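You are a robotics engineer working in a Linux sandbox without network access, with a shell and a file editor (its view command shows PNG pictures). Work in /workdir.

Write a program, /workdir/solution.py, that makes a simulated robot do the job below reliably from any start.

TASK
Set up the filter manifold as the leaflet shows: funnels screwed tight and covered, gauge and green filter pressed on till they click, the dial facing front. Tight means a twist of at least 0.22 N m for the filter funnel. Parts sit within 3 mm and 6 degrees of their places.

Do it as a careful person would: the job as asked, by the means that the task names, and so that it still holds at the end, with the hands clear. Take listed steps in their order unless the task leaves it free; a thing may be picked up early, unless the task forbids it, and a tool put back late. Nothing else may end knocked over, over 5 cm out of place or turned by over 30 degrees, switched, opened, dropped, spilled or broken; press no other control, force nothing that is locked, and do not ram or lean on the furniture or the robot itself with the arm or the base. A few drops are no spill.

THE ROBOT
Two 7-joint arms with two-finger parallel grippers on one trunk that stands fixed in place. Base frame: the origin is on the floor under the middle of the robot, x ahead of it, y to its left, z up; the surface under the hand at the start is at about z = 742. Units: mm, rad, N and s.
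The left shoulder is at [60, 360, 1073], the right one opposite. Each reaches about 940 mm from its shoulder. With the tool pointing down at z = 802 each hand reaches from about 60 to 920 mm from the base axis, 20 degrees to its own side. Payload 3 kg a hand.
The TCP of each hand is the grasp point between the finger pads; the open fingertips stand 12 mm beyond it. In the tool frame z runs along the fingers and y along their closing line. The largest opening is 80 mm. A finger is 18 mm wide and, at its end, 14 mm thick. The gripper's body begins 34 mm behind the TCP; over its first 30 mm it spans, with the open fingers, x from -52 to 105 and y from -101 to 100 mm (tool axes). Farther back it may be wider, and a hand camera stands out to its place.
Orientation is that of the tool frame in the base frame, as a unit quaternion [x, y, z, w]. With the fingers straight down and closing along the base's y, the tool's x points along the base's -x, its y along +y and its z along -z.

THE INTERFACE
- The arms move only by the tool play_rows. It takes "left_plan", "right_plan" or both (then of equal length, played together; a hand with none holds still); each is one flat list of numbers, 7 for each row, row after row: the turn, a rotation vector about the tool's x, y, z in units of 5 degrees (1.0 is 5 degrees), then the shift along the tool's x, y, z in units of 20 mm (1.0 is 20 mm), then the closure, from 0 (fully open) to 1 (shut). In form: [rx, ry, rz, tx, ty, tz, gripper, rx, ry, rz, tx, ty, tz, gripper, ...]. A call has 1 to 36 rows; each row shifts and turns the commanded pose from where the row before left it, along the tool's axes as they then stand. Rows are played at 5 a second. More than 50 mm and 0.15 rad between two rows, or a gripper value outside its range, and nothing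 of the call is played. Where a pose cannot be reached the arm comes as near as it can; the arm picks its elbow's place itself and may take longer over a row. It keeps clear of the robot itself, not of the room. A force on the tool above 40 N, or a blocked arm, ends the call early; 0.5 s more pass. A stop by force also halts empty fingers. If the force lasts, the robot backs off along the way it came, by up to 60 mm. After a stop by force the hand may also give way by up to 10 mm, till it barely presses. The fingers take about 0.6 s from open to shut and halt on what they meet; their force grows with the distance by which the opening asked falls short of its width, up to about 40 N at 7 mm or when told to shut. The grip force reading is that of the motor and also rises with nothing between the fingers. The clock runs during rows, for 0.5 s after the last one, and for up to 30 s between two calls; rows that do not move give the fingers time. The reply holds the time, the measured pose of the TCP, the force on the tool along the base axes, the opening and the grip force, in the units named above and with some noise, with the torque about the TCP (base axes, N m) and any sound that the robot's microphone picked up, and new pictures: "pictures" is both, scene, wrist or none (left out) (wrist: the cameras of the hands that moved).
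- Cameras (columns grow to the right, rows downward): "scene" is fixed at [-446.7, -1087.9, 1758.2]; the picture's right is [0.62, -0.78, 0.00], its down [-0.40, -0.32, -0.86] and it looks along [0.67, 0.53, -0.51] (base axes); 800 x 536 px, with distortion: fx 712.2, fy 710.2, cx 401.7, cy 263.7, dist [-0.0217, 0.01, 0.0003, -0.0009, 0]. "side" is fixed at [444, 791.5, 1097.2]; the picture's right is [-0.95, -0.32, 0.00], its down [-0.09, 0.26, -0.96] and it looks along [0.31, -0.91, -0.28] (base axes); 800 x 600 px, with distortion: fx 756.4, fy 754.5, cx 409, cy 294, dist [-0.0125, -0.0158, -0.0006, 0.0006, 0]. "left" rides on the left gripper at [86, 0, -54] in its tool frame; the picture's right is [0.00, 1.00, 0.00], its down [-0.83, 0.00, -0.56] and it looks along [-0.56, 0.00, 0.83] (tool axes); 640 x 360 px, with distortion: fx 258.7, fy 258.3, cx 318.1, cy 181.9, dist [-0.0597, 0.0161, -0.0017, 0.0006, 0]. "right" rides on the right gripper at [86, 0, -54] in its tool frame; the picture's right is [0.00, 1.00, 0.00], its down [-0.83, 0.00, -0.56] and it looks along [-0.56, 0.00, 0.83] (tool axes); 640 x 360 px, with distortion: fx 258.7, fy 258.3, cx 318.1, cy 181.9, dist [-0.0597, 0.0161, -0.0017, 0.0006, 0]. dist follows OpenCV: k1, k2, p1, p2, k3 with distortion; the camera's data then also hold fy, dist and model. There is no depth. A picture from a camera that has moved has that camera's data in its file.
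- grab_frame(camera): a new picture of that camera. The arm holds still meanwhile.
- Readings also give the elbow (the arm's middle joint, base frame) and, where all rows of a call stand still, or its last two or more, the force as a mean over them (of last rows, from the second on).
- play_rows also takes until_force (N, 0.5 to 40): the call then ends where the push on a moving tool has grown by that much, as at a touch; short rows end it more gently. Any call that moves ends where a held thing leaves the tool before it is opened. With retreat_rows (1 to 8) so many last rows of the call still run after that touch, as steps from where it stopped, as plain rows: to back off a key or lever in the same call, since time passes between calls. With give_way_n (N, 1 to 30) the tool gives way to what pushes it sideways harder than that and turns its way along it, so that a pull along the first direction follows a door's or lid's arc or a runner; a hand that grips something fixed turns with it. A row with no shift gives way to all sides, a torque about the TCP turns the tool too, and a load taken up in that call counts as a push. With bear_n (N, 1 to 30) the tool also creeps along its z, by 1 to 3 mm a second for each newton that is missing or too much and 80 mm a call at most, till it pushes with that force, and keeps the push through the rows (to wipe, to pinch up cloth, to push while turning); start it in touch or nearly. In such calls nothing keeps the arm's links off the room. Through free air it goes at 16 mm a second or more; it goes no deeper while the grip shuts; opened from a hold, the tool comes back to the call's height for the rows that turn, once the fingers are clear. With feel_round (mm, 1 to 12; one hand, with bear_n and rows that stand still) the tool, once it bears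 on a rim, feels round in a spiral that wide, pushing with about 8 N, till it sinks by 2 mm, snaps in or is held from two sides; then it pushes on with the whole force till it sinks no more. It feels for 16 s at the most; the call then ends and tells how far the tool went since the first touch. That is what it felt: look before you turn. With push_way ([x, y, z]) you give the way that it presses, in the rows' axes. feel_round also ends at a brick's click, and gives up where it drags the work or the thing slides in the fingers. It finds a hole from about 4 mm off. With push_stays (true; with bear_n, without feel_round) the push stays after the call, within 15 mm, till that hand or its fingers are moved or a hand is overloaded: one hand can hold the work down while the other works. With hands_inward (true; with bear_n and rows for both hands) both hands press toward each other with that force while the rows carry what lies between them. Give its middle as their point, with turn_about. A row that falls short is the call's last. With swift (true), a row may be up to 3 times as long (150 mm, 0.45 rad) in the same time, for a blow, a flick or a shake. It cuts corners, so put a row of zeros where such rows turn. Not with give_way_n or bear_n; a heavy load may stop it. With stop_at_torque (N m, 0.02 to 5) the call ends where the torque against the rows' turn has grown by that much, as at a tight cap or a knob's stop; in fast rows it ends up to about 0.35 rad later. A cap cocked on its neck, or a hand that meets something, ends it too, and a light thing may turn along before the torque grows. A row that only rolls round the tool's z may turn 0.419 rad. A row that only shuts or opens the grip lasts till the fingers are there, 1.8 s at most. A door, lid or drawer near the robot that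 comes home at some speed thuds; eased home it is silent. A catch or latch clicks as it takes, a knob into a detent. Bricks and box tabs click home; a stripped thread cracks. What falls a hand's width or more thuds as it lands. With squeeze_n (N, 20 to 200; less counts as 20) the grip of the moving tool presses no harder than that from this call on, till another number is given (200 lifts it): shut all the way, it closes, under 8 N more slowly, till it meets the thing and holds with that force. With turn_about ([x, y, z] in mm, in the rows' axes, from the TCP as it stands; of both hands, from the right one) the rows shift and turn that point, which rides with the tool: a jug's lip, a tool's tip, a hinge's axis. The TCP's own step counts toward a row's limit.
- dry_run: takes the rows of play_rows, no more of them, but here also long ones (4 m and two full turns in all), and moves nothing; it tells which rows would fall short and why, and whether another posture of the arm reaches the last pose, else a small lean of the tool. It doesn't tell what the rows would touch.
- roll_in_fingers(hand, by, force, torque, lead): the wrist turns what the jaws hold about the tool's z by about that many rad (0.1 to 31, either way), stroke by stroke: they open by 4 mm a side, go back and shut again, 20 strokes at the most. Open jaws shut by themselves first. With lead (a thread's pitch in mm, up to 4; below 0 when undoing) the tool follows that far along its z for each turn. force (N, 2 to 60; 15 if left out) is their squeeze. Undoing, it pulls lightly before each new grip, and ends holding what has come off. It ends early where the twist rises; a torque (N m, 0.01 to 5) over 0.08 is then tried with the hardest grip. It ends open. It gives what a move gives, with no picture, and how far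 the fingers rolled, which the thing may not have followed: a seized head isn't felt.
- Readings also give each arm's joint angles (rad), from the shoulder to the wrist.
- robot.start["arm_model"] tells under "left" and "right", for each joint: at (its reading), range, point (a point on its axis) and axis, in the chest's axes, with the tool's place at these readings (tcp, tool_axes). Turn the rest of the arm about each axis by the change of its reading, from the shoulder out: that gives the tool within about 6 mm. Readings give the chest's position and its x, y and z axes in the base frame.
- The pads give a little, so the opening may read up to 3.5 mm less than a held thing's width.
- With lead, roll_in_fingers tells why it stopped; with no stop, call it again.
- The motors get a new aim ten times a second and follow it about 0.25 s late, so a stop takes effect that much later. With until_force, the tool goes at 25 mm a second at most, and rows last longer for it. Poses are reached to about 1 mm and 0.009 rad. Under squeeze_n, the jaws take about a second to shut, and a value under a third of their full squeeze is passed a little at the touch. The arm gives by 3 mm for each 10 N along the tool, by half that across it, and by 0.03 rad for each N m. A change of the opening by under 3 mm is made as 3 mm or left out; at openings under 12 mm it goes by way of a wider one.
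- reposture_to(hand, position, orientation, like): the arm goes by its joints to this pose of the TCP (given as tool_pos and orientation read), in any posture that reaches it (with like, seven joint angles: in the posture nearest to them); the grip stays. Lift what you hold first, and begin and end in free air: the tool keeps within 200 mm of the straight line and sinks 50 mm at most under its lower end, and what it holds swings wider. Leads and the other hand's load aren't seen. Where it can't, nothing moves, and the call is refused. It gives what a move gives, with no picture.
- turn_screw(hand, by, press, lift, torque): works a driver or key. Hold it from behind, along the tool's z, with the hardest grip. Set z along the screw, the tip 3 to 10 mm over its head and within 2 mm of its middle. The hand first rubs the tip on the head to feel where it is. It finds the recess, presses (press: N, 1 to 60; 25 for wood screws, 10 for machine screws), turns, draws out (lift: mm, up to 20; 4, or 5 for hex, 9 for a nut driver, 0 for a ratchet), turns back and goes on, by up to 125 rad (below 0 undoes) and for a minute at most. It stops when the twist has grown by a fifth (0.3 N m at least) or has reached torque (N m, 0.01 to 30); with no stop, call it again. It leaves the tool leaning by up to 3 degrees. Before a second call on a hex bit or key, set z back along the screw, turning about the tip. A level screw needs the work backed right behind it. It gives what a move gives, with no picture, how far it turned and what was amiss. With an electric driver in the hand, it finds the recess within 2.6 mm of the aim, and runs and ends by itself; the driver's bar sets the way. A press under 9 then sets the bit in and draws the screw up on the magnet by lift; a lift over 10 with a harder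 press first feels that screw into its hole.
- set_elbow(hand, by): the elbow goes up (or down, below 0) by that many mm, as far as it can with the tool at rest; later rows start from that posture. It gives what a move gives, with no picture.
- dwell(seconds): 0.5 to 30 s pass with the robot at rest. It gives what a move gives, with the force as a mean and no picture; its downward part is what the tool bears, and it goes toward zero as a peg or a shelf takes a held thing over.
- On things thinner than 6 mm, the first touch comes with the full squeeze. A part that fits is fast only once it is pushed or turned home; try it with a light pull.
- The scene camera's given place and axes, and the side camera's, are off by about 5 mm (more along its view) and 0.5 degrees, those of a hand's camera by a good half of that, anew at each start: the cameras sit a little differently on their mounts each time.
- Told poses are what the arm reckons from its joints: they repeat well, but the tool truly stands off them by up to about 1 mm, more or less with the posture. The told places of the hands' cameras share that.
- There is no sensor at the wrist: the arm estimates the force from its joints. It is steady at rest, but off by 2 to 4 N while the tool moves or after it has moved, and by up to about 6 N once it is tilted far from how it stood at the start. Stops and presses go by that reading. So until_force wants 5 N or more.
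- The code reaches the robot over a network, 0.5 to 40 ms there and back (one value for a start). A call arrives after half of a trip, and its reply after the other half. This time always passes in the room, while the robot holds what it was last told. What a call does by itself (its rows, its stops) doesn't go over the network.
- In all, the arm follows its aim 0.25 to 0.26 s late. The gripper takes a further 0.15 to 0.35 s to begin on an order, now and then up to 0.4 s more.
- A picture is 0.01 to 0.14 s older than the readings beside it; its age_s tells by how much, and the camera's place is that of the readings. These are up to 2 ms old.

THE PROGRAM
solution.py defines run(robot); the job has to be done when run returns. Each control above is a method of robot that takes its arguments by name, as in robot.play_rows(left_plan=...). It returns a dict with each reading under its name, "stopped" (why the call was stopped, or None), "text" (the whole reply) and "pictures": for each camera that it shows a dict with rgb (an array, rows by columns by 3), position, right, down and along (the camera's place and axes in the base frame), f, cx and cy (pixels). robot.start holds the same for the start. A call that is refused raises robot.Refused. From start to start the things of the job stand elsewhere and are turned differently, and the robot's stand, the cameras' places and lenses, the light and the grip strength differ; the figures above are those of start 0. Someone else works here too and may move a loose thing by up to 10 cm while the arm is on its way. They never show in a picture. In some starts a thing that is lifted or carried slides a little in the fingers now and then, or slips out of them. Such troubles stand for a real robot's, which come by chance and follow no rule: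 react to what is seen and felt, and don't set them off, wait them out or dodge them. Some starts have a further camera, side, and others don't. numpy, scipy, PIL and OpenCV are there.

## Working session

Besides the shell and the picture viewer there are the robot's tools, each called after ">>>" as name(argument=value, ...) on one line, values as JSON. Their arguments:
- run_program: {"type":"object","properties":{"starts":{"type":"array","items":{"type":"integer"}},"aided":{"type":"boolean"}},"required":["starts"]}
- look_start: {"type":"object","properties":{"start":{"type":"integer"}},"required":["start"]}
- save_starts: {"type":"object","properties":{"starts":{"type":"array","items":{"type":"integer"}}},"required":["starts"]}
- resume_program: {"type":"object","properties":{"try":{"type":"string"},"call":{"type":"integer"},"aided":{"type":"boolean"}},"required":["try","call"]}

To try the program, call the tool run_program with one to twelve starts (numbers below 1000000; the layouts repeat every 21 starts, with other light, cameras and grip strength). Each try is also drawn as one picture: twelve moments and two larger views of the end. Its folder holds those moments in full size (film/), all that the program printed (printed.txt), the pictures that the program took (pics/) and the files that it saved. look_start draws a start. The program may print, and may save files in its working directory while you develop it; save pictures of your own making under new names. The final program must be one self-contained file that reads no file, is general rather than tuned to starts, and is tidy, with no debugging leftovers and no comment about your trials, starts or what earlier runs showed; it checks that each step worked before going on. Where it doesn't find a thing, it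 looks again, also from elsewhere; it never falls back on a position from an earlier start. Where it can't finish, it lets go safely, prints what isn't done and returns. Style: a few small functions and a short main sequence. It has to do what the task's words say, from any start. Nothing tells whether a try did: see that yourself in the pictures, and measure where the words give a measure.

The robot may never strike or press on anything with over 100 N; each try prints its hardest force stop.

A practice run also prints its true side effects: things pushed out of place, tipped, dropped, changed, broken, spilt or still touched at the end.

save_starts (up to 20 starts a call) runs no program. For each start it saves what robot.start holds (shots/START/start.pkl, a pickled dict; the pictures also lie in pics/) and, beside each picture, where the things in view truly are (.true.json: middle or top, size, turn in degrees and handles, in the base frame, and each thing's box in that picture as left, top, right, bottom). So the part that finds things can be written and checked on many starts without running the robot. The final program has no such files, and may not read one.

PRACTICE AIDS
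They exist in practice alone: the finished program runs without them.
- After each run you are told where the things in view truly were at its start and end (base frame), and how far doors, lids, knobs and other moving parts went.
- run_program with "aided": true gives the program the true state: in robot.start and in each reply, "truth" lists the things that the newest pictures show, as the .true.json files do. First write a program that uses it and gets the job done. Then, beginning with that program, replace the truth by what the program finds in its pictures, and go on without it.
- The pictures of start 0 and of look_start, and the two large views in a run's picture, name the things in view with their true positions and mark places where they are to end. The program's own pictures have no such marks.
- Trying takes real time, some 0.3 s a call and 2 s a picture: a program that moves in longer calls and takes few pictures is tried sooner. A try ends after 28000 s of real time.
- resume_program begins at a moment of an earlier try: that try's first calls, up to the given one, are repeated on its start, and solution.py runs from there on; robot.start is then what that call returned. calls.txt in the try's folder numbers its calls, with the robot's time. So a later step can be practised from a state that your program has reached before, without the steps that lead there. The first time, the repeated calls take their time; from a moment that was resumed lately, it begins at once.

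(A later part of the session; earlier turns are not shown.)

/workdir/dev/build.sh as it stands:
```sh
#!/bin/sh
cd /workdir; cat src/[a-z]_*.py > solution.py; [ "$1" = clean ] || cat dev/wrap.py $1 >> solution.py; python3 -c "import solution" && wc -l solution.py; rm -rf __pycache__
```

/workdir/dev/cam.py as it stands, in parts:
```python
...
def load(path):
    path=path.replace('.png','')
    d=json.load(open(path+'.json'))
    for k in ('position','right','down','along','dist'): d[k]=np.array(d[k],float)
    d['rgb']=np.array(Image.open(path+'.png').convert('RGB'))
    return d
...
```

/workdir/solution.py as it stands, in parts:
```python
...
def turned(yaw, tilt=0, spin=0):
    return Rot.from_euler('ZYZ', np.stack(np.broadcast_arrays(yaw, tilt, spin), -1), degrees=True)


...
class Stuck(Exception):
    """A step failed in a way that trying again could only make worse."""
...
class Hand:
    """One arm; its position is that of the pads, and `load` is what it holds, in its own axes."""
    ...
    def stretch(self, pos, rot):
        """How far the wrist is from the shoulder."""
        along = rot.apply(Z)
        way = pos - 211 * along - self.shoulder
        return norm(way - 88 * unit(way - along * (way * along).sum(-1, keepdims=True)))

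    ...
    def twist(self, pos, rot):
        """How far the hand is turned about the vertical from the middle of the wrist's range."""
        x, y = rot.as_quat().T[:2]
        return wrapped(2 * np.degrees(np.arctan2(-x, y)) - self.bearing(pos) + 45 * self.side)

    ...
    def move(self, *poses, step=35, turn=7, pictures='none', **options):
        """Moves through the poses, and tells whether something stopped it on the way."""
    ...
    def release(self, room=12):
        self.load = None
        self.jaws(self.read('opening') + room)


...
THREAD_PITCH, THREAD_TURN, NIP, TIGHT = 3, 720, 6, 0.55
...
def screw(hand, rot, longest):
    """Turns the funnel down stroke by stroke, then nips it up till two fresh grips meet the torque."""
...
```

View /workdir/runs/031_start316/film.png

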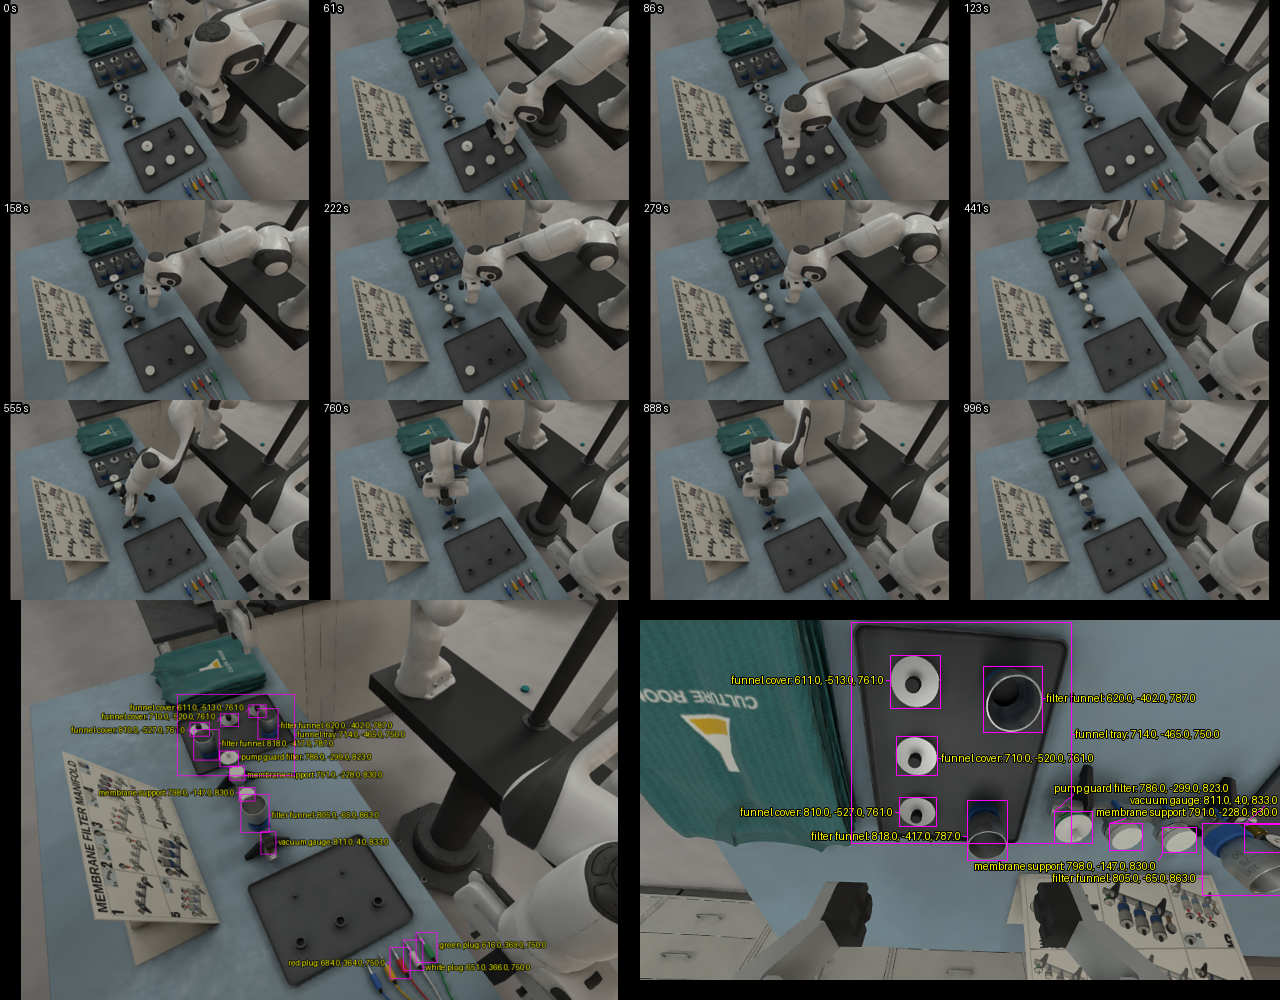

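```bash
cd /workdir && cat dev/wrap.py; python3 - <<'E'
import json,numpy as np
from PIL import Image
ims=[]
for n in ('185','189','204','206','210','211'):
    p=f'runs/031_start316/pics/{n}_right'
    j=json.load(open(p+'.json'))
    print(n,{k:j[k] for k in ('position','right','along')})
    ims.append(np.array(Image.open(p+'.png').convert('RGB')))
Image.fromarray(np.vstack([np.hstack(ims[i:i+2]) for i in (0,2,4)])).save('dev/m316.png')
E
sed -n 200,216p runs/031_start316/calls.txt
```

```text
# ---- development logging
import json, sys, time, traceback
cv2.setNumThreads(0)
np.set_printoptions(suppress=True, precision=1, linewidth=200)
_LOG, _N, _TRUTH, _F = [], [0], [[]], []
_NAMES = {GAUGE: ('vacuum gauge', 67), FILTER: ('pump guard filter', 48), SUPPORT: ('membrane support', 26), FUNNEL: ('filter funnel', 80), COVER: ('funnel cover', 29), MANIFOLD: ('filter manifold', 90)}
def _say(*a):
    if not _F: _F.append(open('trace.txt', 'w'))
    print(*a, file=_F[0], flush=True)
def _hl(r):
    h = np.degrees(np.arctan2(-r.apply(Y)[0], r.apply(Y)[1]))
    return '%d/%d/%d' % (round(h), round(np.degrees(np.arcsin((turned(-h) * r).apply(Z)[0]))), round(np.degrees(np.arcsin(r.apply(Y)[2]))))
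def _tell(t):
    n, h = _NAMES[t.kind]; c = t.at(Z * h / 2); T = [o for o in _TRUTH[0] if o['name'] == n]
    s = f"{t.kind.name.split()[1]} s {t.score:.2f} at {c} tilt {t.tilt:.0f}"
    if t.kind in (GAUGE, MANIFOLD): s += ' yaw %.1f' % np.degrees(np.arctan2(*t.rot.apply(X)[1::-1]))
    if T:
        o = min(T, key=lambda o: norm(c - o['centre'])); s += f" ERR {c - o['centre']} tilt {o['tilt']}" + (f" yaw {o['yaw'] + 90}" if t.kind in (GAUGE, MANIFOLD) else '')
    return s
def _wrap(owner, name, after):
    f = owner[name] if isinstance(owner, dict) else getattr(owner, name)
    def g(*a, **k):
        r = f(*a, **k); after(r, *a, **k); return r
    owner.__setitem__(name, g) if isinstance(owner, dict) else setattr(owner, name, g)
def _stack(): return [f.name for f in traceback.extract_stack() if f.name in ('park', 'sweep', 'approach', 'pick', 'set_down', 'install', 'insert', 'press', 'screw', 'let_go', 'release', 'jaws', 'review', 'refind', 'refind_manifold', 'check_load', 'confirm', 'hover', 'leave', 'free', 'rake', 'lift')]
class _Robot:
    def __init__(s, robot): s.robot, s.start, s.Refused = robot, robot.start, robot.Refused
    def __getattr__(s, k): return getattr(s.robot, k)
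    def play_rows(s, **k):
        l = s.robot.play_rows(**k); _N[0] += 1; n = 'left' if 'left_plan' in k else 'right'; h = _JOB[0].hands[n == 'right']; tag = '.'.join(_stack()[-2:])
        extra = [x[:130] for x in l['text'].split('\n') if not x.startswith(('left_', 'right_', 'chest', 'clock', 'truth')) and 'joints allow' not in x and 'stops so far' not in x]
        _say(_N[0], tag, n[0], 't', l['clock'], l[n + '_tool_pos'], _hl(Rot.from_quat(l[n + '_orientation'])), 'F', l[n + '_ft_force'], 'Tz', l[n + '_wrist_torque'][2], 'o', l[n + '_opening'], 'j%.1f' % l[n + '_joint angles'][0], extra or '')
        if l.get('pictures'):
            _TRUTH[0] = l.get('truth', []) + (_TRUTH[0] if tag == 'sweep' and _LOG and _LOG[-1]['tag'] == 'sweep' else [])
            e = dict(n=_N[0], tag=tag, hand=n, pos=l[n + '_tool_pos'], quat=l[n + '_orientation'], opening=l[n + '_opening'], truth=l.get('truth', []), cam=list(map(float, l['pictures'][n]['position'])))
            if h.load: e['load'] = [h.load.kind.name, list(h.load.pos), list(h.load.rot.as_quat())]
            _LOG.append(e)
        return l
def _dump():
    for e in _LOG:
        c = _JOB[0].hands[e['hand'] == 'right'].camera
        if c: e['mount'], e['grey'] = [list(map(float, x)) for x in c]
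    json.dump(_LOG, open('log.json', 'w'))
_JOB = []
_wrap(Hand, 'unwind', lambda r, s, *a: _say('## unwind', s.name, s.read('joint angles'), s.pos))
_wrap(Job, '__init__', lambda r, s, robot: _JOB.append(s))
_wrap(Job, 'survey', lambda r, s: [_say('## survey', _tell(t)) for t in s.bench.things if t] + [_say('## done', len(s.bench.done), 'cpu %.0f' % time.process_time())])
_wrap(Job, 'plan', lambda p, *a: p and _say('## plan', p.part.kind.name, p.hand.name, '%.0f' % p.cost, _hl(p.part.rot * p.hold), '>', _hl(p.end), p.spot))
_wrap(globals(), 'track', lambda r, t, *a, **k: _say('##', _stack()[-1], _tell(r), 'moved', r.middle - t.middle))
_wrap(globals(), 'fit', lambda r, t, *a, **k: sys._getframe(2).f_code.co_name == 'sits' and _say('##', sys._getframe(2).f_code.co_name, _tell(r), 'moved', r.middle - t.middle))
Setback.__init__ = lambda s, m: (_say('## SETBACK', m), Exception.__init__(s, m))[1]
_run = run
def run(robot):
    try: _run(_Robot(robot))
    finally: _dump(); _say('## END cpu %.0f' % time.process_time())
185 {'position': [630.1, -460.0, 859.6], 'right': [-0.4979, 0.8672, -0.0039], 'along': [0.7464, 0.4262, -0.5111]}
189 {'position': [631.0, -435.7, 862.5], 'right': [-0.9172, 0.3985, -0.0055], 'along': [0.3443, 0.7853, -0.5147]}
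204 {'position': [581.0, -365.9, 904.6], 'right': [-0.0006, 1.0, 0.007], 'along': [0.8591, 0.0041, -0.5118]}
206 {'position': [582.4, -366.5, 858.7], 'right': [0.0008, 1.0, -0.0014], 'along': [0.8604, -0.0014, -0.5095]}
210 {'position': [749.8, -161.6, 963.1], 'right': [-0.8787, 0.4773, -0.0026], 'along': [0.4103, 0.7529, -0.5145]}
211 {'position': [752.3, -162.3, 940.3], 'right': [-0.8786, 0.4776, -0.0013], 'along': [0.4119, 0.7565, -0.5081]}
200 546.3 s play_rows
201 548.1 s play_rows
202 554.8 s play_rows
203 556.6 s play_rows
204 559.9 s play_rows
205 561.5 s play_rows
206 567.8 s play_rows
207 569.2 s play_rows
208 572.3 s play_rows
209 573.6 s play_rows
210 576.2 s play_rows
211 577.4 s play_rows
212 578.5 s play_rows
213 580.3 s play_rows
214 582.2 s play_rows
215 583.3 s play_rows
216 584.3 s play_rows
```

View /workdir/dev/m316.png

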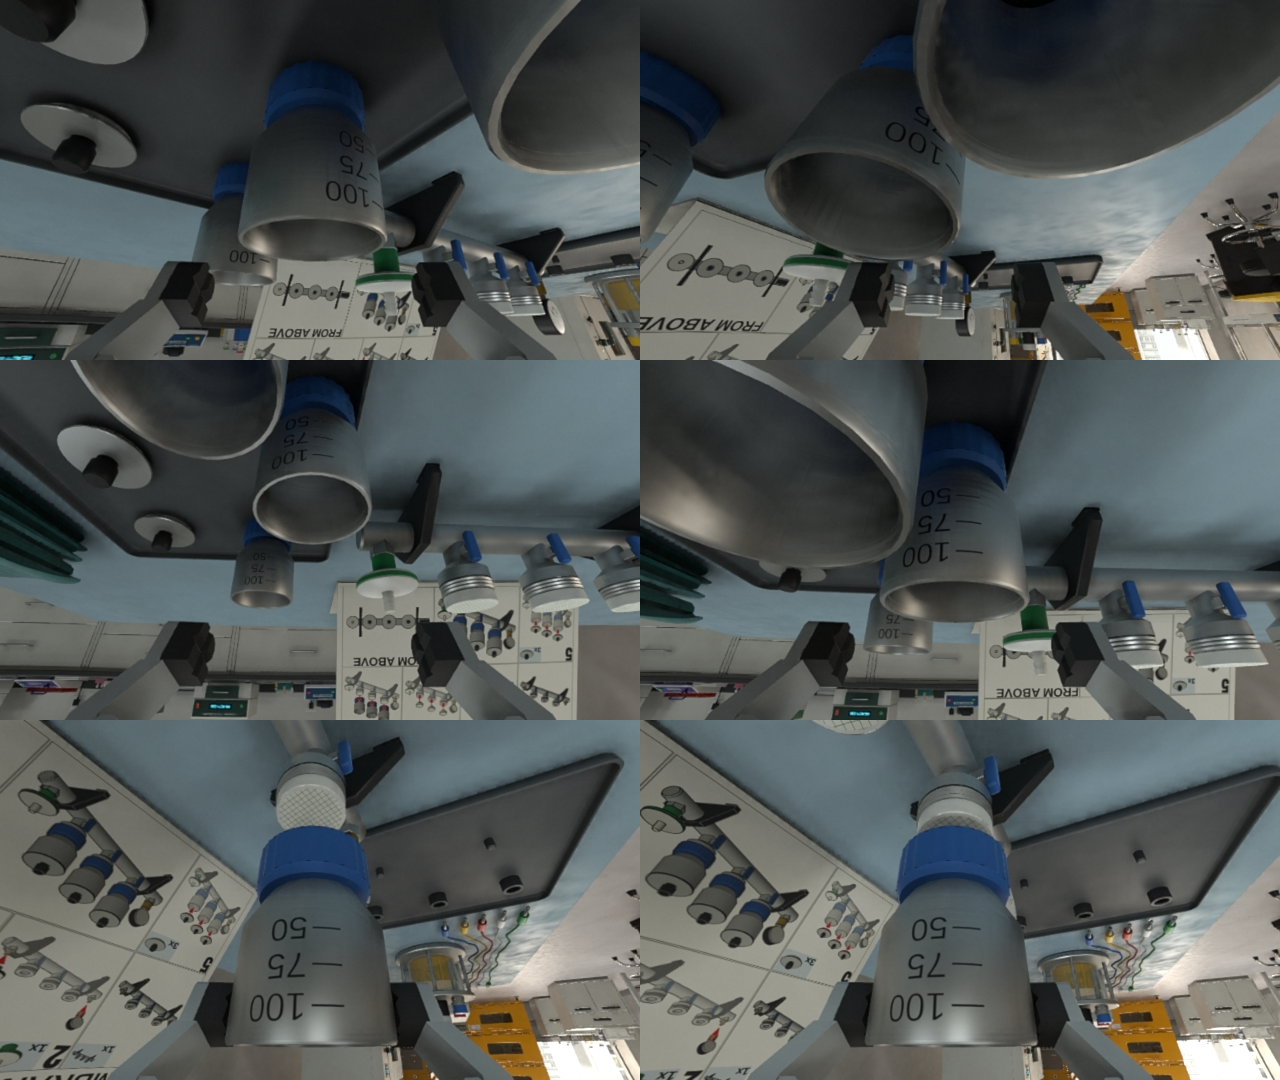

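```bash
cd /workdir && cat src/[a-z]_*.py > solution.py && cat >> solution.py <<'E'


def run(robot):
    np.set_printoptions(suppress=True, precision=2, linewidth=200)
    print(robot.start['text'])
    class R:
        start, Refused = robot.start, robot.Refused
        n = 0
        def play_rows(s, **k):
            l = robot.play_rows(**k); s.n += 1
            extra = [x[:200] for x in l['text'].split('\n') if not x.startswith(('left_', 'right_', 'chest', 'clock', 'truth'))]
            print(s.n, len(k['right_plan']) // 7, l['clock'], l['right_tool_pos'], l['right_orientation'], 'F', l['right_ft_force'], 'T', l['right_wrist_torque'], l['right_opening'], l['right_joint angles'], l['stopped'], extra)
            if s.n >= 16: raise Stuck('enough')
            return l
    hand = Hand(R(), 'right', -1)
    hand.closure = 1
    print('twist', hand.twist(hand.pos, hand.rot), 'stretch', hand.stretch(hand.pos, hand.rot))
    with suppress(Stuck):
        screw(hand, hand.rot, 15)
E
```

```text
(no output)
```

>>> resume_program(try="031_start316", call=214, aided=true)

```text
start 316: the program ran to its end; ended at 599 s after 13 calls; force stops 0; side effects: none; picture: runs/032_start316/film.png
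truly, at the start (base frame, mm): membrane support middle [649.0, 232.0, 761.0], turned -93.0 degrees; funnel cover middle [611.0, -513.0, 761.0], turned -94.0 degrees; membrane support middle [749.0, 227.0, 761.0], turned -93.0 degrees; funnel cover middle [710.0, -520.0, 761.0], turned -94.0 degrees; membrane support middle [849.0, 221.0, 761.0], turned -93.0 degrees; funnel cover middle [810.0, -527.0, 761.0], turned -94.0 degrees; filter funnel middle [618.0, -403.0, 787.0], turned -94.0 degrees; filter funnel middle [718.0, -410.0, 787.0], turned -94.0 degrees; filter funnel middle [818.0, -417.0, 787.0], turned -94.0 degrees; vacuum gauge middle [678.0, 125.0, 780.0], turned -93.0 degrees; pump guard filter middle [808.0, 118.0, 771.0], turned -93.0 degrees; membrane tray middle [746.0, 172.0, 753.0], turned -93.0 degrees; white plug middle [651.0, 366.0, 750.0], turned -4.0 degrees; red plug middle [684.0, 364.0, 750.0], turned -4.0 degrees; green plug middle [616.0, 369.0, 750.0], turned -4.0 degrees; yellow plug middle [715.0, 362.0, 750.0], turned -4.0 degrees
truly, at the end (base frame, mm): membrane support middle [796.0, -154.0, 830.0], turned -107.0 degrees; funnel cover middle [611.0, -513.0, 761.0], turned -94.0 degrees; membrane support middle [801.0, -73.0, 830.0], turned -83.0 degrees; funnel cover middle [710.0, -520.0, 761.0], turned -94.0 degrees; membrane support middle [790.0, -235.0, 830.0], turned -126.0 degrees; funnel cover middle [810.0, -527.0, 761.0], turned -94.0 degrees; filter funnel middle [620.0, -402.0, 787.0], turned -97.0 degrees; filter funnel middle [802.0, -72.0, 863.0], turned -27.0 degrees; filter funnel middle [818.0, -417.0, 787.0], turned -94.0 degrees; vacuum gauge middle [807.0, -2.0, 833.0], turned -94.0 degrees; pump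 guard filter middle [785.0, -306.0, 823.0], turned -58.0 degrees; filter manifold middle [796.0, -154.0, 788.0], turned -94.0 degrees; manifold leaflet middle [1076.0, -126.0, 876.0], turned -92.0 degrees; membrane tray middle [746.0, 172.0, 753.0], turned -93.0 degrees; bench fermenter middle [803.0, 519.0, 825.0], turned -94.0 degrees; green plug middle [616.0, 369.0, 750.0], turned -4.0 degrees
 [0.2, 1.2, 1.1] T [-0.29, 0.24, -0.22] 57.4 [-0.047, 0.885, 0.503, 1.445, -0.279, 0.518, -0.393] stopped in row 5 (right hand): the torque grew by the amount asked; the commanded pose is now the measured one ["right joints allow a turn about the tool's z of: [2.967, -3.665]", 'stopped in row 5 (right hand): the torque grew by the amount asked; the commanded pose is now the measured one']
6 2 589.7 [800.1, -74.1, 895.6] [-0.392, 0.894, 0.087, 0.199] F [-0.6, 1.3, 0.9] T [-0.25, 0.24, -0.12] 65.5 [-0.047, 0.885, 0.504, 1.445, -0.279, 0.518, -0.393] None ["right joints allow a turn about the tool's z of: [2.967, -3.665]"]
7 3 590.8 [799.6, -76.0, 894.4] [-0.458, 0.862, 0.101, 0.191] F [-0.7, 2.4, 1.6] T [-0.4, 0.03, -0.13] 65.5 [-0.105, 0.92, 0.578, 1.417, -0.276, 0.576, -0.572] None ["right joints allow a turn about the tool's z of: [3.142, -3.316]"]
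8 2 592.1 [799.6, -76.1, 894.5] [-0.457, 0.862, 0.101, 0.192] F [-0.4, 1.6, 1.7] T [-0.17, 0.12, 0.14] 57.4 [-0.103, 0.918, 0.576, 1.419, -0.276, 0.576, -0.569] None ["right joints allow a turn about the tool's z of: [3.142, -3.316]"]
9 6 594.1 [799.7, -74.1, 894.8] [-0.362, 0.906, 0.081, 0.202] F [-0.5, 2.3, -0.5] T [-0.69, -0.13, -0.61] 57.7 [-0.017, 0.869, 0.464, 1.461, -0.276, 0.49, -0.318] stopped in row 6 (right hand): the torque grew by the amount asked; the commanded pose is now the measured one ["right joints allow a turn about the tool's z of: [2.967, -3.665]", 'stopped in row 6 (right hand): the torque grew by the amount asked; the commanded pose is now the measured one']
10 2 595.2 [799.8, -74.1, 894.8] [-0.367, 0.904, 0.082, 0.202] F [-0.3, 3.0, -0.6] T [-0.46, -0.02, -0.1] 65.8 [-0.023, 0.871, 0.469, 1.459, -0.276, 0.494, -0.328] None ["right joints allow a turn about the tool's z of: [2.967, -3.665]"]
11 3 596.3 [800.1, -75.8, 894.7] [-0.457, 0.862, 0.101, 0.192] F [-0.1, 2.0, 0.4] T [-0.38, 0.19, -0.06] 65.8 [-0.101, 0.918, 0.574, 1.417, -0.271, 0.574, -0.572] None ["right joints allow a turn about the tool's z of: [3.142, -3.316]"]
12 2 598.1 [799.9, -75.4, 894.7] [-0.457, 0.862, 0.101, 0.192] F [-0.4, 2.1, 1.4] T [-0.38, 0.4, 0.19] 57.4 [-0.101, 0.918, 0.574, 1.417, -0.271, 0.574, -0.572] None ["right joints allow a turn about the tool's z of: [3.142, -3.316]"]
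13 2 599.3 [799.9, -75.5, 894.6] [-0.457, 0.862, 0.101, 0.192] F [-0.1, 2.1, 0.6] T [-0.4, 0.24, -0.09] 65.5 [-0.101, 0.918, 0.574, 1.417, -0.271, 0.574, -0.572] None ["right joints allow a turn about the tool's z of: [3.142, -3.316]"]
```

```bash
cd /workdir && dev/build.sh clean; cut -c1-330 runs/032_start316/printed.txt; cat dev/screws.py; cat dev/tight.py; ls runs/*/trace.txt | tail -30
```

```text
1222 solution.py
clock: 582.2
left_tool_pos: [639.0, 458.9, 1047.9]
left_orientation: [0.0, 1.0, 0.002, -0.002]
left_ft_force: [1.4, -1.6, -1.5]
left_wrist_torque: [0.12, 0.09, 0.15]
left_opening: 80.1
left_grip_force: 0.0
left_joint angles: [0.096, 0.145, -0.276, 1.95, 0.04, 1.054, -0.197]
left_elbow: [186.0, 370.0, 1374.0]
right_tool_pos: [799.6, -75.5, 894.9]
right_orientation: [-0.459, 0.862, 0.101, 0.191]
right_ft_force: [-0.9, -0.9, 3.2]
right_wrist_torque: [-0.44, 0.16, 0.03]
right_opening: 57.0
right_grip_force: 25.7
right_joint angles: [-0.108, 0.922, 0.585, 1.415, -0.281, 0.579, -0.571]
right_elbow: [356.0, -346.0, 1208.9]
right joints allow a turn about the tool's z of: [3.142, -3.316]
chest position: [-0.2, -0.2, 1072.9]
chest axes: [[1.0, 0.0, 0.0001], [0.0, 1.0, 0.0001], [-0.0001, -0.0001, 1.0]]
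twist -10.040675229642375 stretch 639.7085343213546
1 7 583.6 [800.4, -73.9, 894.8] [-0.411, 0.885, 0.092, 0.197] F [-0.9, 1.4, 1.7] T [-0.19, 0.27, 0.13] 57.4 [-0.066, 0.897, 0.529, 1.435, -0.281, 0.536, -0.442] stopped in row 4 (right hand): the torque grew by the amount asked; the commanded pose is now the measured one ["right joints allow a turn about the tool's z of: [3.142,
2 2 584.7 [800.4, -73.9, 894.8] [-0.411, 0.885, 0.092, 0.197] F [-1.0, 1.8, 0.6] T [-0.3, -0.04, -0.17] 65.5 [-0.066, 0.897, 0.529, 1.435, -0.281, 0.536, -0.443] None ["right joints allow a turn about the tool's z of: [3.142, -3.491]"]
3 2 585.6 [799.1, -76.0, 895.4] [-0.459, 0.862, 0.101, 0.191] F [-0.3, 2.2, 1.2] T [-0.39, 0.22, -0.12] 65.5 [-0.108, 0.918, 0.583, 1.419, -0.278, 0.578, -0.572] None ["right joints allow a turn about the tool's z of: [3.142, -3.316]"]
4 2 587.0 [799.2, -76.0, 895.4] [-0.459, 0.862, 0.101, 0.191] F [-3.4, -0.2, 2.0] T [-0.31, 0.32, 0.11] 57.4 [-0.108, 0.918, 0.581, 1.421, -0.279, 0.578, -0.571] None ["right joints allow a turn about the tool's z of: [3.142, -3.316]"]
5 7 588.6 [800.1, -74.1, 895.6] [-0.392, 0.894, 0.087, 0.199] F [0.2, 1.2, 1.1] T [-0.29, 0.24, -0.22] 57.4 [-0.047, 0.885, 0.503, 1.445, -0.279, 0.518, -0.393] stopped in row 5 (right hand): the torque grew by the amount asked; the commanded pose is now the measured one ["right joints allow a turn about the tool's z of: [2.967,
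6 2 589.7 [800.1, -74.1, 895.6] [-0.392, 0.894, 0.087, 0.199] F [-0.6, 1.3, 0.9] T [-0.25, 0.24, -0.12] 65.5 [-0.047, 0.885, 0.504, 1.445, -0.279, 0.518, -0.393] None ["right joints allow a turn about the tool's z of: [2.967, -3.665]"]
7 3 590.8 [799.6, -76.0, 894.4] [-0.458, 0.862, 0.101, 0.191] F [-0.7, 2.4, 1.6] T [-0.4, 0.03, -0.13] 65.5 [-0.105, 0.92, 0.578, 1.417, -0.276, 0.576, -0.572] None ["right joints allow a turn about the tool's z of: [3.142, -3.316]"]
8 2 592.1 [799.6, -76.1, 894.5] [-0.457, 0.862, 0.101, 0.192] F [-0.4, 1.6, 1.7] T [-0.17, 0.12, 0.14] 57.4 [-0.103, 0.918, 0.576, 1.419, -0.276, 0.576, -0.569] None ["right joints allow a turn about the tool's z of: [3.142, -3.316]"]
9 6 594.1 [799.7, -74.1, 894.8] [-0.362, 0.906, 0.081, 0.202] F [-0.5, 2.3, -0.5] T [-0.69, -0.13, -0.61] 57.7 [-0.017, 0.869, 0.464, 1.461, -0.276, 0.49, -0.318] stopped in row 6 (right hand): the torque grew by the amount asked; the commanded pose is now the measured one ["right joints allow a turn about the tool's z of: [2.96
10 2 595.2 [799.8, -74.1, 894.8] [-0.367, 0.904, 0.082, 0.202] F [-0.3, 3.0, -0.6] T [-0.46, -0.02, -0.1] 65.8 [-0.023, 0.871, 0.469, 1.459, -0.276, 0.494, -0.328] None ["right joints allow a turn about the tool's z of: [2.967, -3.665]"]
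11 3 596.3 [800.1, -75.8, 894.7] [-0.457, 0.862, 0.101, 0.192] F [-0.1, 2.0, 0.4] T [-0.38, 0.19, -0.06] 65.8 [-0.101, 0.918, 0.574, 1.417, -0.271, 0.574, -0.572] None ["right joints allow a turn about the tool's z of: [3.142, -3.316]"]
12 2 598.1 [799.9, -75.4, 894.7] [-0.457, 0.862, 0.101, 0.192] F [-0.4, 2.1, 1.4] T [-0.38, 0.4, 0.19] 57.4 [-0.101, 0.918, 0.574, 1.417, -0.271, 0.574, -0.572] None ["right joints allow a turn about the tool's z of: [3.142, -3.316]"]
13 2 599.3 [799.9, -75.5, 894.6] [-0.457, 0.862, 0.101, 0.192] F [-0.1, 2.1, 0.6] T [-0.4, 0.24, -0.09] 65.5 [-0.101, 0.918, 0.574, 1.417, -0.271, 0.574, -0.572] None ["right joints allow a turn about the tool's z of: [3.142, -3.316]"]
import re,sys,glob,numpy as np
for f in sorted(sum([glob.glob(f'/workdir/runs/{a}*/trace.txt') for a in sys.argv[1:]],[])):
    tot=None;h0=0;out=''
    for l in open(f):
        m=re.match(r'(\d+) (\S+) \w t \S+ (\[.*?\]) (-?\d+)/\S+ F (\[.*?\]) Tz (\S+) o (\S+)(.*)',l)
        if m:
            h=int(m[4])
            if m[2]=='install.screw' and float(m[7])<62:
                if tot is None: tot=0; out=f[14:26]+' '+m[1]+':'
                tot+=h0-h
                if tot>600 or 'stopped' in m[8]: out+=f" {tot}({h0}>{h},{m[6]},{m[7]}){'S' if 'stopped' in m[8] else ''}"
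            h0=h
        m=re.search(r'manifold s .* ERR .* yaw (\S+)',l)
        if m:
            if tot is not None: print(out,'yaw',yaw,'>',m[1]); tot=None
            yaw=m[1]
import json,sys,glob,numpy as np
for r in sorted(sum([glob.glob(f'/workdir/runs/{a}*') for a in sys.argv[1:]],[])):
    L=json.load(open(r+'/log.json')); starts={}; my=None; ends={}
    for e in L:
        m=[t for t in e['truth'] if t['name']=='filter manifold']
        if not m: continue
        m=m[0]
        for t in e['truth']:
            if t['name']=='filter funnel' and abs(t['centre'][0]-m['centre'][0])<25 and abs(t['centre'][1]-m['centre'][1])<95:
                k=round((t['centre'][1]-m['centre'][1])/81.5); h=t['foot_top_z'][0]-m['foot_top_z'][0]
                if h>95: starts[k]=t['yaw']-m['yaw']
                elif h>75: ends.setdefault(k,[]).append(t['yaw']-m['yaw'])
    print(r[14:],[round(float((starts[k]-np.mean(ends[k])+180)%360-180),1) for k in starts if k in ends],end='; ')
runs/021_start131/trace.txt
runs/021_start132/trace.txt
runs/021_start133/trace.txt
runs/022_start130/trace.txt
runs/022_start131/trace.txt
runs/022_start134/trace.txt
runs/022_start135/trace.txt
runs/022_start136/trace.txt
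runs/022_start137/trace.txt
runs/022_start138/trace.txt
runs/022_start139/trace.txt
runs/023_start140/trace.txt
runs/023_start141/trace.txt
runs/023_start142/trace.txt
runs/023_start143/trace.txt
runs/023_start144/trace.txt
runs/023_start145/trace.txt
runs/023_start146/trace.txt
runs/023_start147/trace.txt
runs/023_start148/trace.txt
runs/023_start149/trace.txt
runs/023_start150/trace.txt
runs/023_start151/trace.txt
runs/026_start220/trace.txt
runs/027_start160/trace.txt
runs/027_start161/trace.txt
runs/027_start162/trace.txt
runs/027_start163/trace.txt
runs/027_start164/trace.txt
runs/027_start165/trace.txt
```

```bash
cd /workdir && grep -n "" runs/023_start145/trace.txt | awk '/plan filter funnel/{c++} c==1' | head -70 | cut -c1-220; grep -n "FUNNEL = " -A8 src/a_vision.py; grep -n "^class Kind" -A30 src/a_vision.py
```

```text
273:## plan filter funnel right 0 0/25/0 > 11/25/0 None
274:168 pick.approach r t 458.5 [661.2, -356.2, 893.0] 0/25/0 F [1.3, 0.5, -1.7] Tz -0.25 o 79.9 j1.0 
275:## refind funnel s 1.40 at [ 662.4 -355.4  787.4] tilt 0 ERR [1.4 0.6 0.4] tilt 0 moved [ 0.2 -0.2  0. ]
276:169 pick.approach r t 459.7 [660.9, -355.3, 847.2] 0/25/0 F [1.0, -0.2, -1.5] Tz -0.21 o 79.9 j0.9 
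277:## refind funnel s 1.14 at [ 661.9 -355.3  787.9] tilt 0 ERR [0.9 0.7 0.9] tilt 0 moved [-0.5  0.1  0.5]
278:170 pick r t 461.9 [659.9, -355.5, 819.7] 0/25/0 F [0.8, -1.5, -1.7] Tz -0.1 o 79.9 j0.9 
279:171 pick.jaws r t 463.8 [659.9, -355.6, 819.8] 0/25/0 F [1.3, -1.6, -1.5] Tz -0.11 o 58.0 j0.9 
280:172 pick.lift r t 465.3 [660.1, -354.8, 841.5] 0/25/0 F [2.2, -0.4, -3.6] Tz -0.24 o 58.0 j0.9 
281:173 install.hover r t 470.5 [816.2, -14.0, 953.4] 71/25/0 F [-0.4, -1.2, -1.9] Tz 0.03 o 58.0 j0.7 
282:## check_load funnel s 1.23 at [816.9 -12.4 920.8] tilt 0 ERR [-0.1  0.6  0.8] tilt 0 moved [-0.2 -0.3 -0.6]
283:## refind_manifold manifold s 1.29 at [817.7 -92.8 788.4] tilt 0 yaw 0.6 ERR [-0.3  1.2  0.4] tilt 0 yaw 1.0 moved [-0.8  0.6 -0. ]
284:174 install.hover r t 472.2 [816.8, -12.1, 930.9] 71/25/0 F [1.1, -2.2, -1.7] Tz 0.08 o 58.0 j0.7 
285:## check_load funnel s 1.22 at [817.  -10.8 899. ] tilt 1 ERR [0.  1.2 1. ] tilt 0 moved [-0.1 -0.1  0.7]
286:175 install.insert r t 473.4 [816.2, -13.5, 918.4] 71/25/0 F [-1.2, -1.8, -1.2] Tz 0.07 o 58.0 j0.7 
287:176 install.insert r t 476.6 [816.4, -13.1, 902.0] 71/25/0 F [-0.8, -2.0, -1.2] Tz -0.11 o 58.0 j0.7 ["stopped in row 13 (right hand): the force on the tool changed by as much as was asked; the commanded pose now lie
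288:177 install.screw r t 483.5 [815.6, -11.3, 901.1] -19/25/0 F [2.7, -0.3, -6.4] Tz -0.11 o 58.0 j1.0 
289:178 release.jaws r t 484.8 [815.8, -11.4, 902.2] -19/25/0 F [0.1, 1.2, -1.8] Tz -0.21 o 65.9 j1.0 
290:179 install.screw r t 488.1 [816.1, -13.0, 901.1] 71/25/0 F [0.2, -2.2, -1.5] Tz 0.08 o 65.9 j0.7 
291:180 screw.jaws r t 489.9 [816.2, -12.9, 901.2] 71/25/0 F [-1.1, -2.6, -2.1] Tz 0.04 o 58.0 j0.7 
292:181 install.screw r t 496.7 [815.4, -11.3, 900.3] -19/25/0 F [0.8, -0.3, -1.0] Tz -0.12 o 58.0 j1.0 
293:182 release.jaws r t 498.0 [815.2, -10.4, 900.8] -19/25/0 F [1.5, 0.4, -2.2] Tz -0.27 o 65.9 j1.0 
294:183 install.screw r t 501.3 [816.0, -13.5, 901.2] 71/25/0 F [-1.3, -1.6, -3.0] Tz -0.01 o 65.9 j0.7 
295:184 screw.jaws r t 502.2 [815.6, -13.4, 901.2] 71/25/0 F [-2.1, -2.1, -3.0] Tz 0.09 o 57.8 j0.7 ['stopped in row 1 (right hand): the force on the tool passed its limit at 40 N (the readings are from after the stop); 
296:185 install.screw r t 503.1 [815.7, -13.1, 901.5] 64/26/0 F [1.1, -2.0, 0.5] Tz 0.17 o 57.8 j0.7 ['stopped in row 3 (right hand): the held thing left the tool; the commanded pose is now the measured one']
297:186 release.jaws r t 504.2 [815.6, -13.1, 901.5] 64/26/0 F [1.7, -1.8, -1.1] Tz 0.18 o 65.8 j0.7 
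298:187 install.screw r t 505.1 [816.1, -13.3, 900.2] 71/25/0 F [-1.7, -1.9, -0.5] Tz -0.13 o 65.8 j0.7 
299:188 screw.jaws r t 506.9 [816.0, -13.2, 900.2] 71/25/0 F [-2.0, -1.4, -0.7] Tz -0.12 o 58.0 j0.7 
300:189 install.screw r t 513.8 [814.9, -11.1, 899.2] -19/25/0 F [-2.6, -2.4, -0.6] Tz -0.16 o 58.0 j1.0 
301:190 release.jaws r t 515.1 [815.4, -10.2, 900.5] -19/25/0 F [1.3, -1.1, -2.0] Tz -0.21 o 65.9 j1.0 
302:191 install.screw r t 518.5 [815.7, -14.4, 899.5] 71/25/0 F [-1.8, -1.7, -1.9] Tz 0.01 o 65.9 j0.7 
303:192 screw.jaws r t 520.3 [815.7, -14.2, 899.7] 71/25/0 F [-1.8, -1.1, -1.7] Tz -0.16 o 57.8 j0.7 
304:193 install.screw r t 527.6 [814.6, -10.9, 898.5] -19/25/0 F [-4.2, -0.1, 0.7] Tz -0.2 o 57.8 j1.0 
305:194 release.jaws r t 529.1 [814.6, -10.9, 898.5] -19/25/0 F [0.6, 0.1, -1.7] Tz -0.25 o 65.8 j1.0 
306:195 install.screw r t 532.4 [817.6, -13.0, 897.4] 71/25/0 F [0.3, -1.6, -1.1] Tz 0.07 o 65.8 j0.6 
307:196 screw.jaws r t 534.3 [817.3, -12.3, 898.4] 71/25/0 F [-5.3, -2.9, -0.7] Tz -0.04 o 58.0 j0.6 
308:197 install.screw r t 541.2 [816.4, -11.3, 897.4] -20/25/0 F [2.0, -3.8, -2.2] Tz -0.27 o 58.0 j1.0 
309:198 release.jaws r t 542.5 [816.1, -10.0, 897.5] -20/25/0 F [0.7, -0.8, -2.3] Tz -0.22 o 65.9 j1.0 
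310:199 install.screw r t 545.8 [816.5, -13.3, 898.4] 71/25/0 F [0.2, -2.5, -1.2] Tz 0.0 o 65.9 j0.7 
311:200 screw.jaws r t 547.6 [816.5, -13.3, 898.6] 71/25/0 F [-1.1, -3.4, -0.9] Tz -0.03 o 57.7 j0.7 
312:201 install.screw r t 554.5 [815.4, -10.7, 897.5] -20/25/0 F [-7.4, -5.6, 1.8] Tz 0.01 o 57.7 j1.0 
313:202 release.jaws r t 556.5 [815.3, -10.7, 897.4] -20/25/0 F [-0.4, -1.1, -1.6] Tz 0.01 o 65.7 j1.0 
314:203 install.screw r t 559.8 [817.8, -12.8, 896.3] 71/25/0 F [-1.3, -1.7, -1.0] Tz -0.07 o 65.7 j0.6 
315:204 screw.jaws r t 561.6 [817.5, -12.3, 896.4] 71/25/0 F [0.0, -1.2, -1.3] Tz 0.04 o 57.7 j0.6 
316:205 install.screw r t 568.6 [816.8, -11.0, 895.3] -19/25/0 F [0.4, -3.6, -3.0] Tz -0.21 o 57.7 j1.0 
317:206 release.jaws r t 569.9 [815.9, -10.0, 895.9] -19/25/0 F [0.7, 1.4, -1.9] Tz -0.27 o 65.7 j1.0 
318:207 install.screw r t 573.2 [816.7, -13.0, 897.0] 71/25/0 F [-0.8, -1.7, -1.1] Tz -0.03 o 65.7 j0.6 
319:208 screw.jaws r t 574.8 [816.8, -13.1, 897.0] 71/25/0 F [-0.2, -1.4, -0.2] Tz 0.06 o 57.5 j0.6 
320:209 install.screw r t 580.7 [815.5, -11.2, 896.3] -6/25/0 F [-1.4, -3.0, -0.6] Tz -0.31 o 57.5 j1.0 
321:210 release.jaws r t 582.5 [815.5, -11.3, 896.3] -6/25/0 F [1.8, -0.4, -2.7] Tz -0.27 o 65.7 j1.0 
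322:211 install.screw r t 585.4 [817.0, -12.6, 894.8] 71/25/0 F [-0.6, -1.4, -0.5] Tz 0.06 o 65.7 j0.6 
323:212 screw.jaws r t 587.0 [816.9, -12.4, 894.7] 71/25/0 F [0.1, -1.7, -0.2] Tz 0.1 o 57.3 j0.6 
324:213 install.screw r t 590.3 [816.3, -12.9, 894.6] 56/25/0 F [-2.7, -2.5, -1.2] Tz 0.33 o 57.1 j0.7 
325:214 release.jaws r t 591.6 [816.2, -12.9, 895.8] 56/25/0 F [-1.0, -0.3, -0.3] Tz -0.17 o 65.1 j0.7 
326:215 install.screw r t 592.9 [816.0, -13.2, 896.0] 71/25/0 F [0.2, -2.4, -0.6] Tz 0.02 o 65.1 j0.6 
327:216 screw.jaws r t 594.7 [816.2, -13.3, 896.1] 71/25/0 F [2.6, -2.3, 0.5] Tz 0.35 o 57.5 j0.6 
328:217 install.screw r t 596.1 [816.1, -13.3, 896.1] 69/25/0 F [1.2, -2.8, 0.3] Tz -0.36 o 57.5 j0.6 ['stopped in row 4 (right hand): the torque grew by the amount asked; the commanded pose is now the measured one']
329:218 release.jaws r t 597.2 [816.1, -13.2, 896.2] 69/25/0 F [-0.1, -2.6, 0.0] Tz 0.02 o 65.7 j0.6 
330:219 install.screw r t 598.1 [816.3, -13.1, 895.6] 71/25/0 F [0.2, -1.4, -1.9] Tz 0.0 o 65.7 j0.6 
331:220 screw.jaws r t 599.9 [816.2, -13.1, 895.7] 71/25/0 F [1.0, -0.8, -1.6] Tz -0.31 o 57.4 j0.6 
332:221 install.screw r t 600.8 [816.2, -13.1, 895.7] 71/25/0 F [2.3, -1.8, -1.6] Tz 0.11 o 57.4 j0.6 ['stopped in row 2 (right hand): the torque grew by the amount asked; the commanded pose is now the measured one']
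333:222 release.jaws r t 602.2 [816.2, -13.1, 895.8] 71/25/0 F [-0.4, -3.1, -0.7] Tz 0.08 o 65.4 j0.6 
334:223 install r t 603.9 [815.7, -12.9, 965.0] 71/25/0 F [-0.7, -1.2, -1.2] Tz 0.05 o 65.4 j0.6 
135:FUNNEL = Kind('filter funnel', 3, [
136-    Lathe([(21, 12, 0, 'blue'), (21.1, 0, 0), (25.9, 0.7, 1, 'blue'), (25, 24, 1), (20.7, 24, 0, 'steel'),
137-           (29.1, 39.7, 0, 'steel'), (28.6, 79.5, 1), (26.9, 79.5, 1), (27, 40, 0), (18, 22, 0)])],
138-    42, ('blue', 45), 0.55, (50, 86, 180), ((68, 58), (12, 51)), lean=25, seat=80, depth=20)
139-COVER = Kind('funnel cover', 3, [
140-    Lathe([(0, 0, 0, 'grey'), (25.6, 0.5, 0), (25.6, 5.8, 0), (29.5, 8.8, 1, 'grey'), (6.8, 9.3, 1, 'black'),
141-           (7.2, 12, 0), (9, 16.4, 0, 'black'), (8.6, 28.1, 0, 'black'), (0, 29, 0)])],
142-    12, ('grey', 24), 0.75, (25, 140, 180), ((22, 17), (7, 60)), lean=10, seat=152.8, depth=7)
143-PARTS = FUNNEL, SUPPORT, COVER, FILTER, GAUGE
107:class Kind:
108-    """A kind of thing; heights count from its foot."""
109-    name: str
110-    count: int
111-    lathes: list
112-    middle: float           # height of the middle of its bulk
113-    cue: tuple              # a colour that always shows within so many mm of the middle
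114-    clarity: float          # share of its edges that a picture usually shows
115-    rests: tuple = ()       # tilts at which it can lie when fallen
116-    grips: tuple = ()       # height and width of where to hold it: as a rule, and when overturned
117-    lean: float = 0         # lean of the hand that suits it
118-    seat: float = 0         # height of its foot on the manifold
119-    depth: float = 0        # how far it slides on after it first meets its seat
120-
121-
122-GAUGE = Kind('vacuum gauge', 1, [
123-    Lathe([(0, 0, 0, 'brass'), (9.9, 0.4, 1, 'brass'), (9.6, 18.2, 1), (6.3, 19, 0), (6.2, 24, 0), (0, 24, 0)]),
124-    Lathe([(0, -10, 0, 'dark'), (20.1, -9.8, 0), (21.7, -8.3, 0, 'black'), (21.8, 8.7, 0),
125-           (19.4, 10.4, 1, 'white'), (0, 10.4, 0)], 45 * Z, -X)],
126-    45, ('black', 24), 0.6, (74, 90, 112), ((41, 44), (45, 21)), lean=15, seat=56, depth=14)
127-FILTER = Kind('green filter', 1, [
128-    Lathe([(0, 0, 0), (10, 0, 1, 'green'), (9.8, 17.6, 1, 'white'), (24.3, 21.1, 0), (25.1, 23.1, 1, 'green'),
129-           (25, 27, 1), (24.3, 28.2, 0, 'white'), (4.8, 31.8, 0, 'white'), (4.1, 47.3, 0), (0, 48, 0)])],
130-    25, ('white', 15), 0.65, (56, 95, 136, 180), ((22, 50), (5, 20)), lean=10, seat=56, depth=14)
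131-SUPPORT = Kind('membrane support', 3, [
132-    Lathe([(0, 0, 0, 'white'), (7.4, 0.7, 1), (7.4, 16, 0, 'white'), (20, 16.2, 1, 'white'),
133-           (19.9, 25.3, 1, 'white'), (0, 26, 0)])],
134-    20, ('white', 6), 0.8, (49, 90, 140, 180), ((23, 40), (3, 15)), lean=10, seat=74, depth=16)
135-FUNNEL = Kind('filter funnel', 3, [
136-    Lathe([(21, 12, 0, 'blue'), (21.1, 0, 0), (25.9, 0.7, 1, 'blue'), (25, 24, 1), (20.7, 24, 0, 'steel'),
137-           (29.1, 39.7, 0, 'steel'), (28.6, 79.5, 1), (26.9, 79.5, 1), (27, 40, 0), (18, 22, 0)])],
```

```bash
cd /workdir && cat > dev/probe_head.py <<'E'


np.set_printoptions(suppress=True, precision=2, linewidth=200)
class _R:
    def __init__(s, robot): s.robot, s.start, s.Refused, s.n = robot, robot.start, robot.Refused, 0
    def play_rows(s, **k):
        l = s.robot.play_rows(**k); s.n += 1
        extra = [x[:160] for x in l['text'].split('\n') if not x.startswith(('left_', 'right_', 'chest', 'clock', 'truth')) and 'joints allow' not in x]
        r = Rot.from_quat(l['right_orientation'])
        print(s.n, 'rows', len(k['right_plan']) // 7, l['clock'], l['right_tool_pos'], 'h %.1f' % np.degrees(np.arctan2(-r.apply(Y)[0], r.apply(Y)[1])), 'F', l['right_ft_force'], 'T', l['right_wrist_torque'], l['right_opening'], extra or '')
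        if l.get('pictures'):
            for t in l.get('truth', []):
                if t['name'] == 'filter manifold' or t['name'] in ('filter funnel', 'membrane support') and abs(t['centre'][1] + 72) < 30:
                    print('    ', {k: t[k] for k in ('name', 'centre', 'foot_top_z', 'yaw', 'tilt')})
        return l
E
cat src/[a-z]_*.py dev/probe_head.py > solution.py && cat >> solution.py <<'E'
def run(robot):
    hand = Hand(_R(robot), 'right', -1)
    hand.closure = 1
    pos, rot = hand.pos, hand.rot
    hand.move((pos, rot), pictures='wrist')
    print('pull')
    hand.move((pos + 12 * Z, rot), step=1, until_force=10, pictures='wrist')
    print('down')
    hand.move((pos - 2 * Z, rot), step=1, until_force=6, pictures='wrist')
    print('turn')
    hand.move((hand.pos, turned(-30) * rot), turn=3, stop_at_torque=TIGHT, pictures='wrist')
    hand.release(8)
    hand.move((hand.pos + 30 * Z, hand.rot), pictures='wrist')
E
```

```text
(no output)
```

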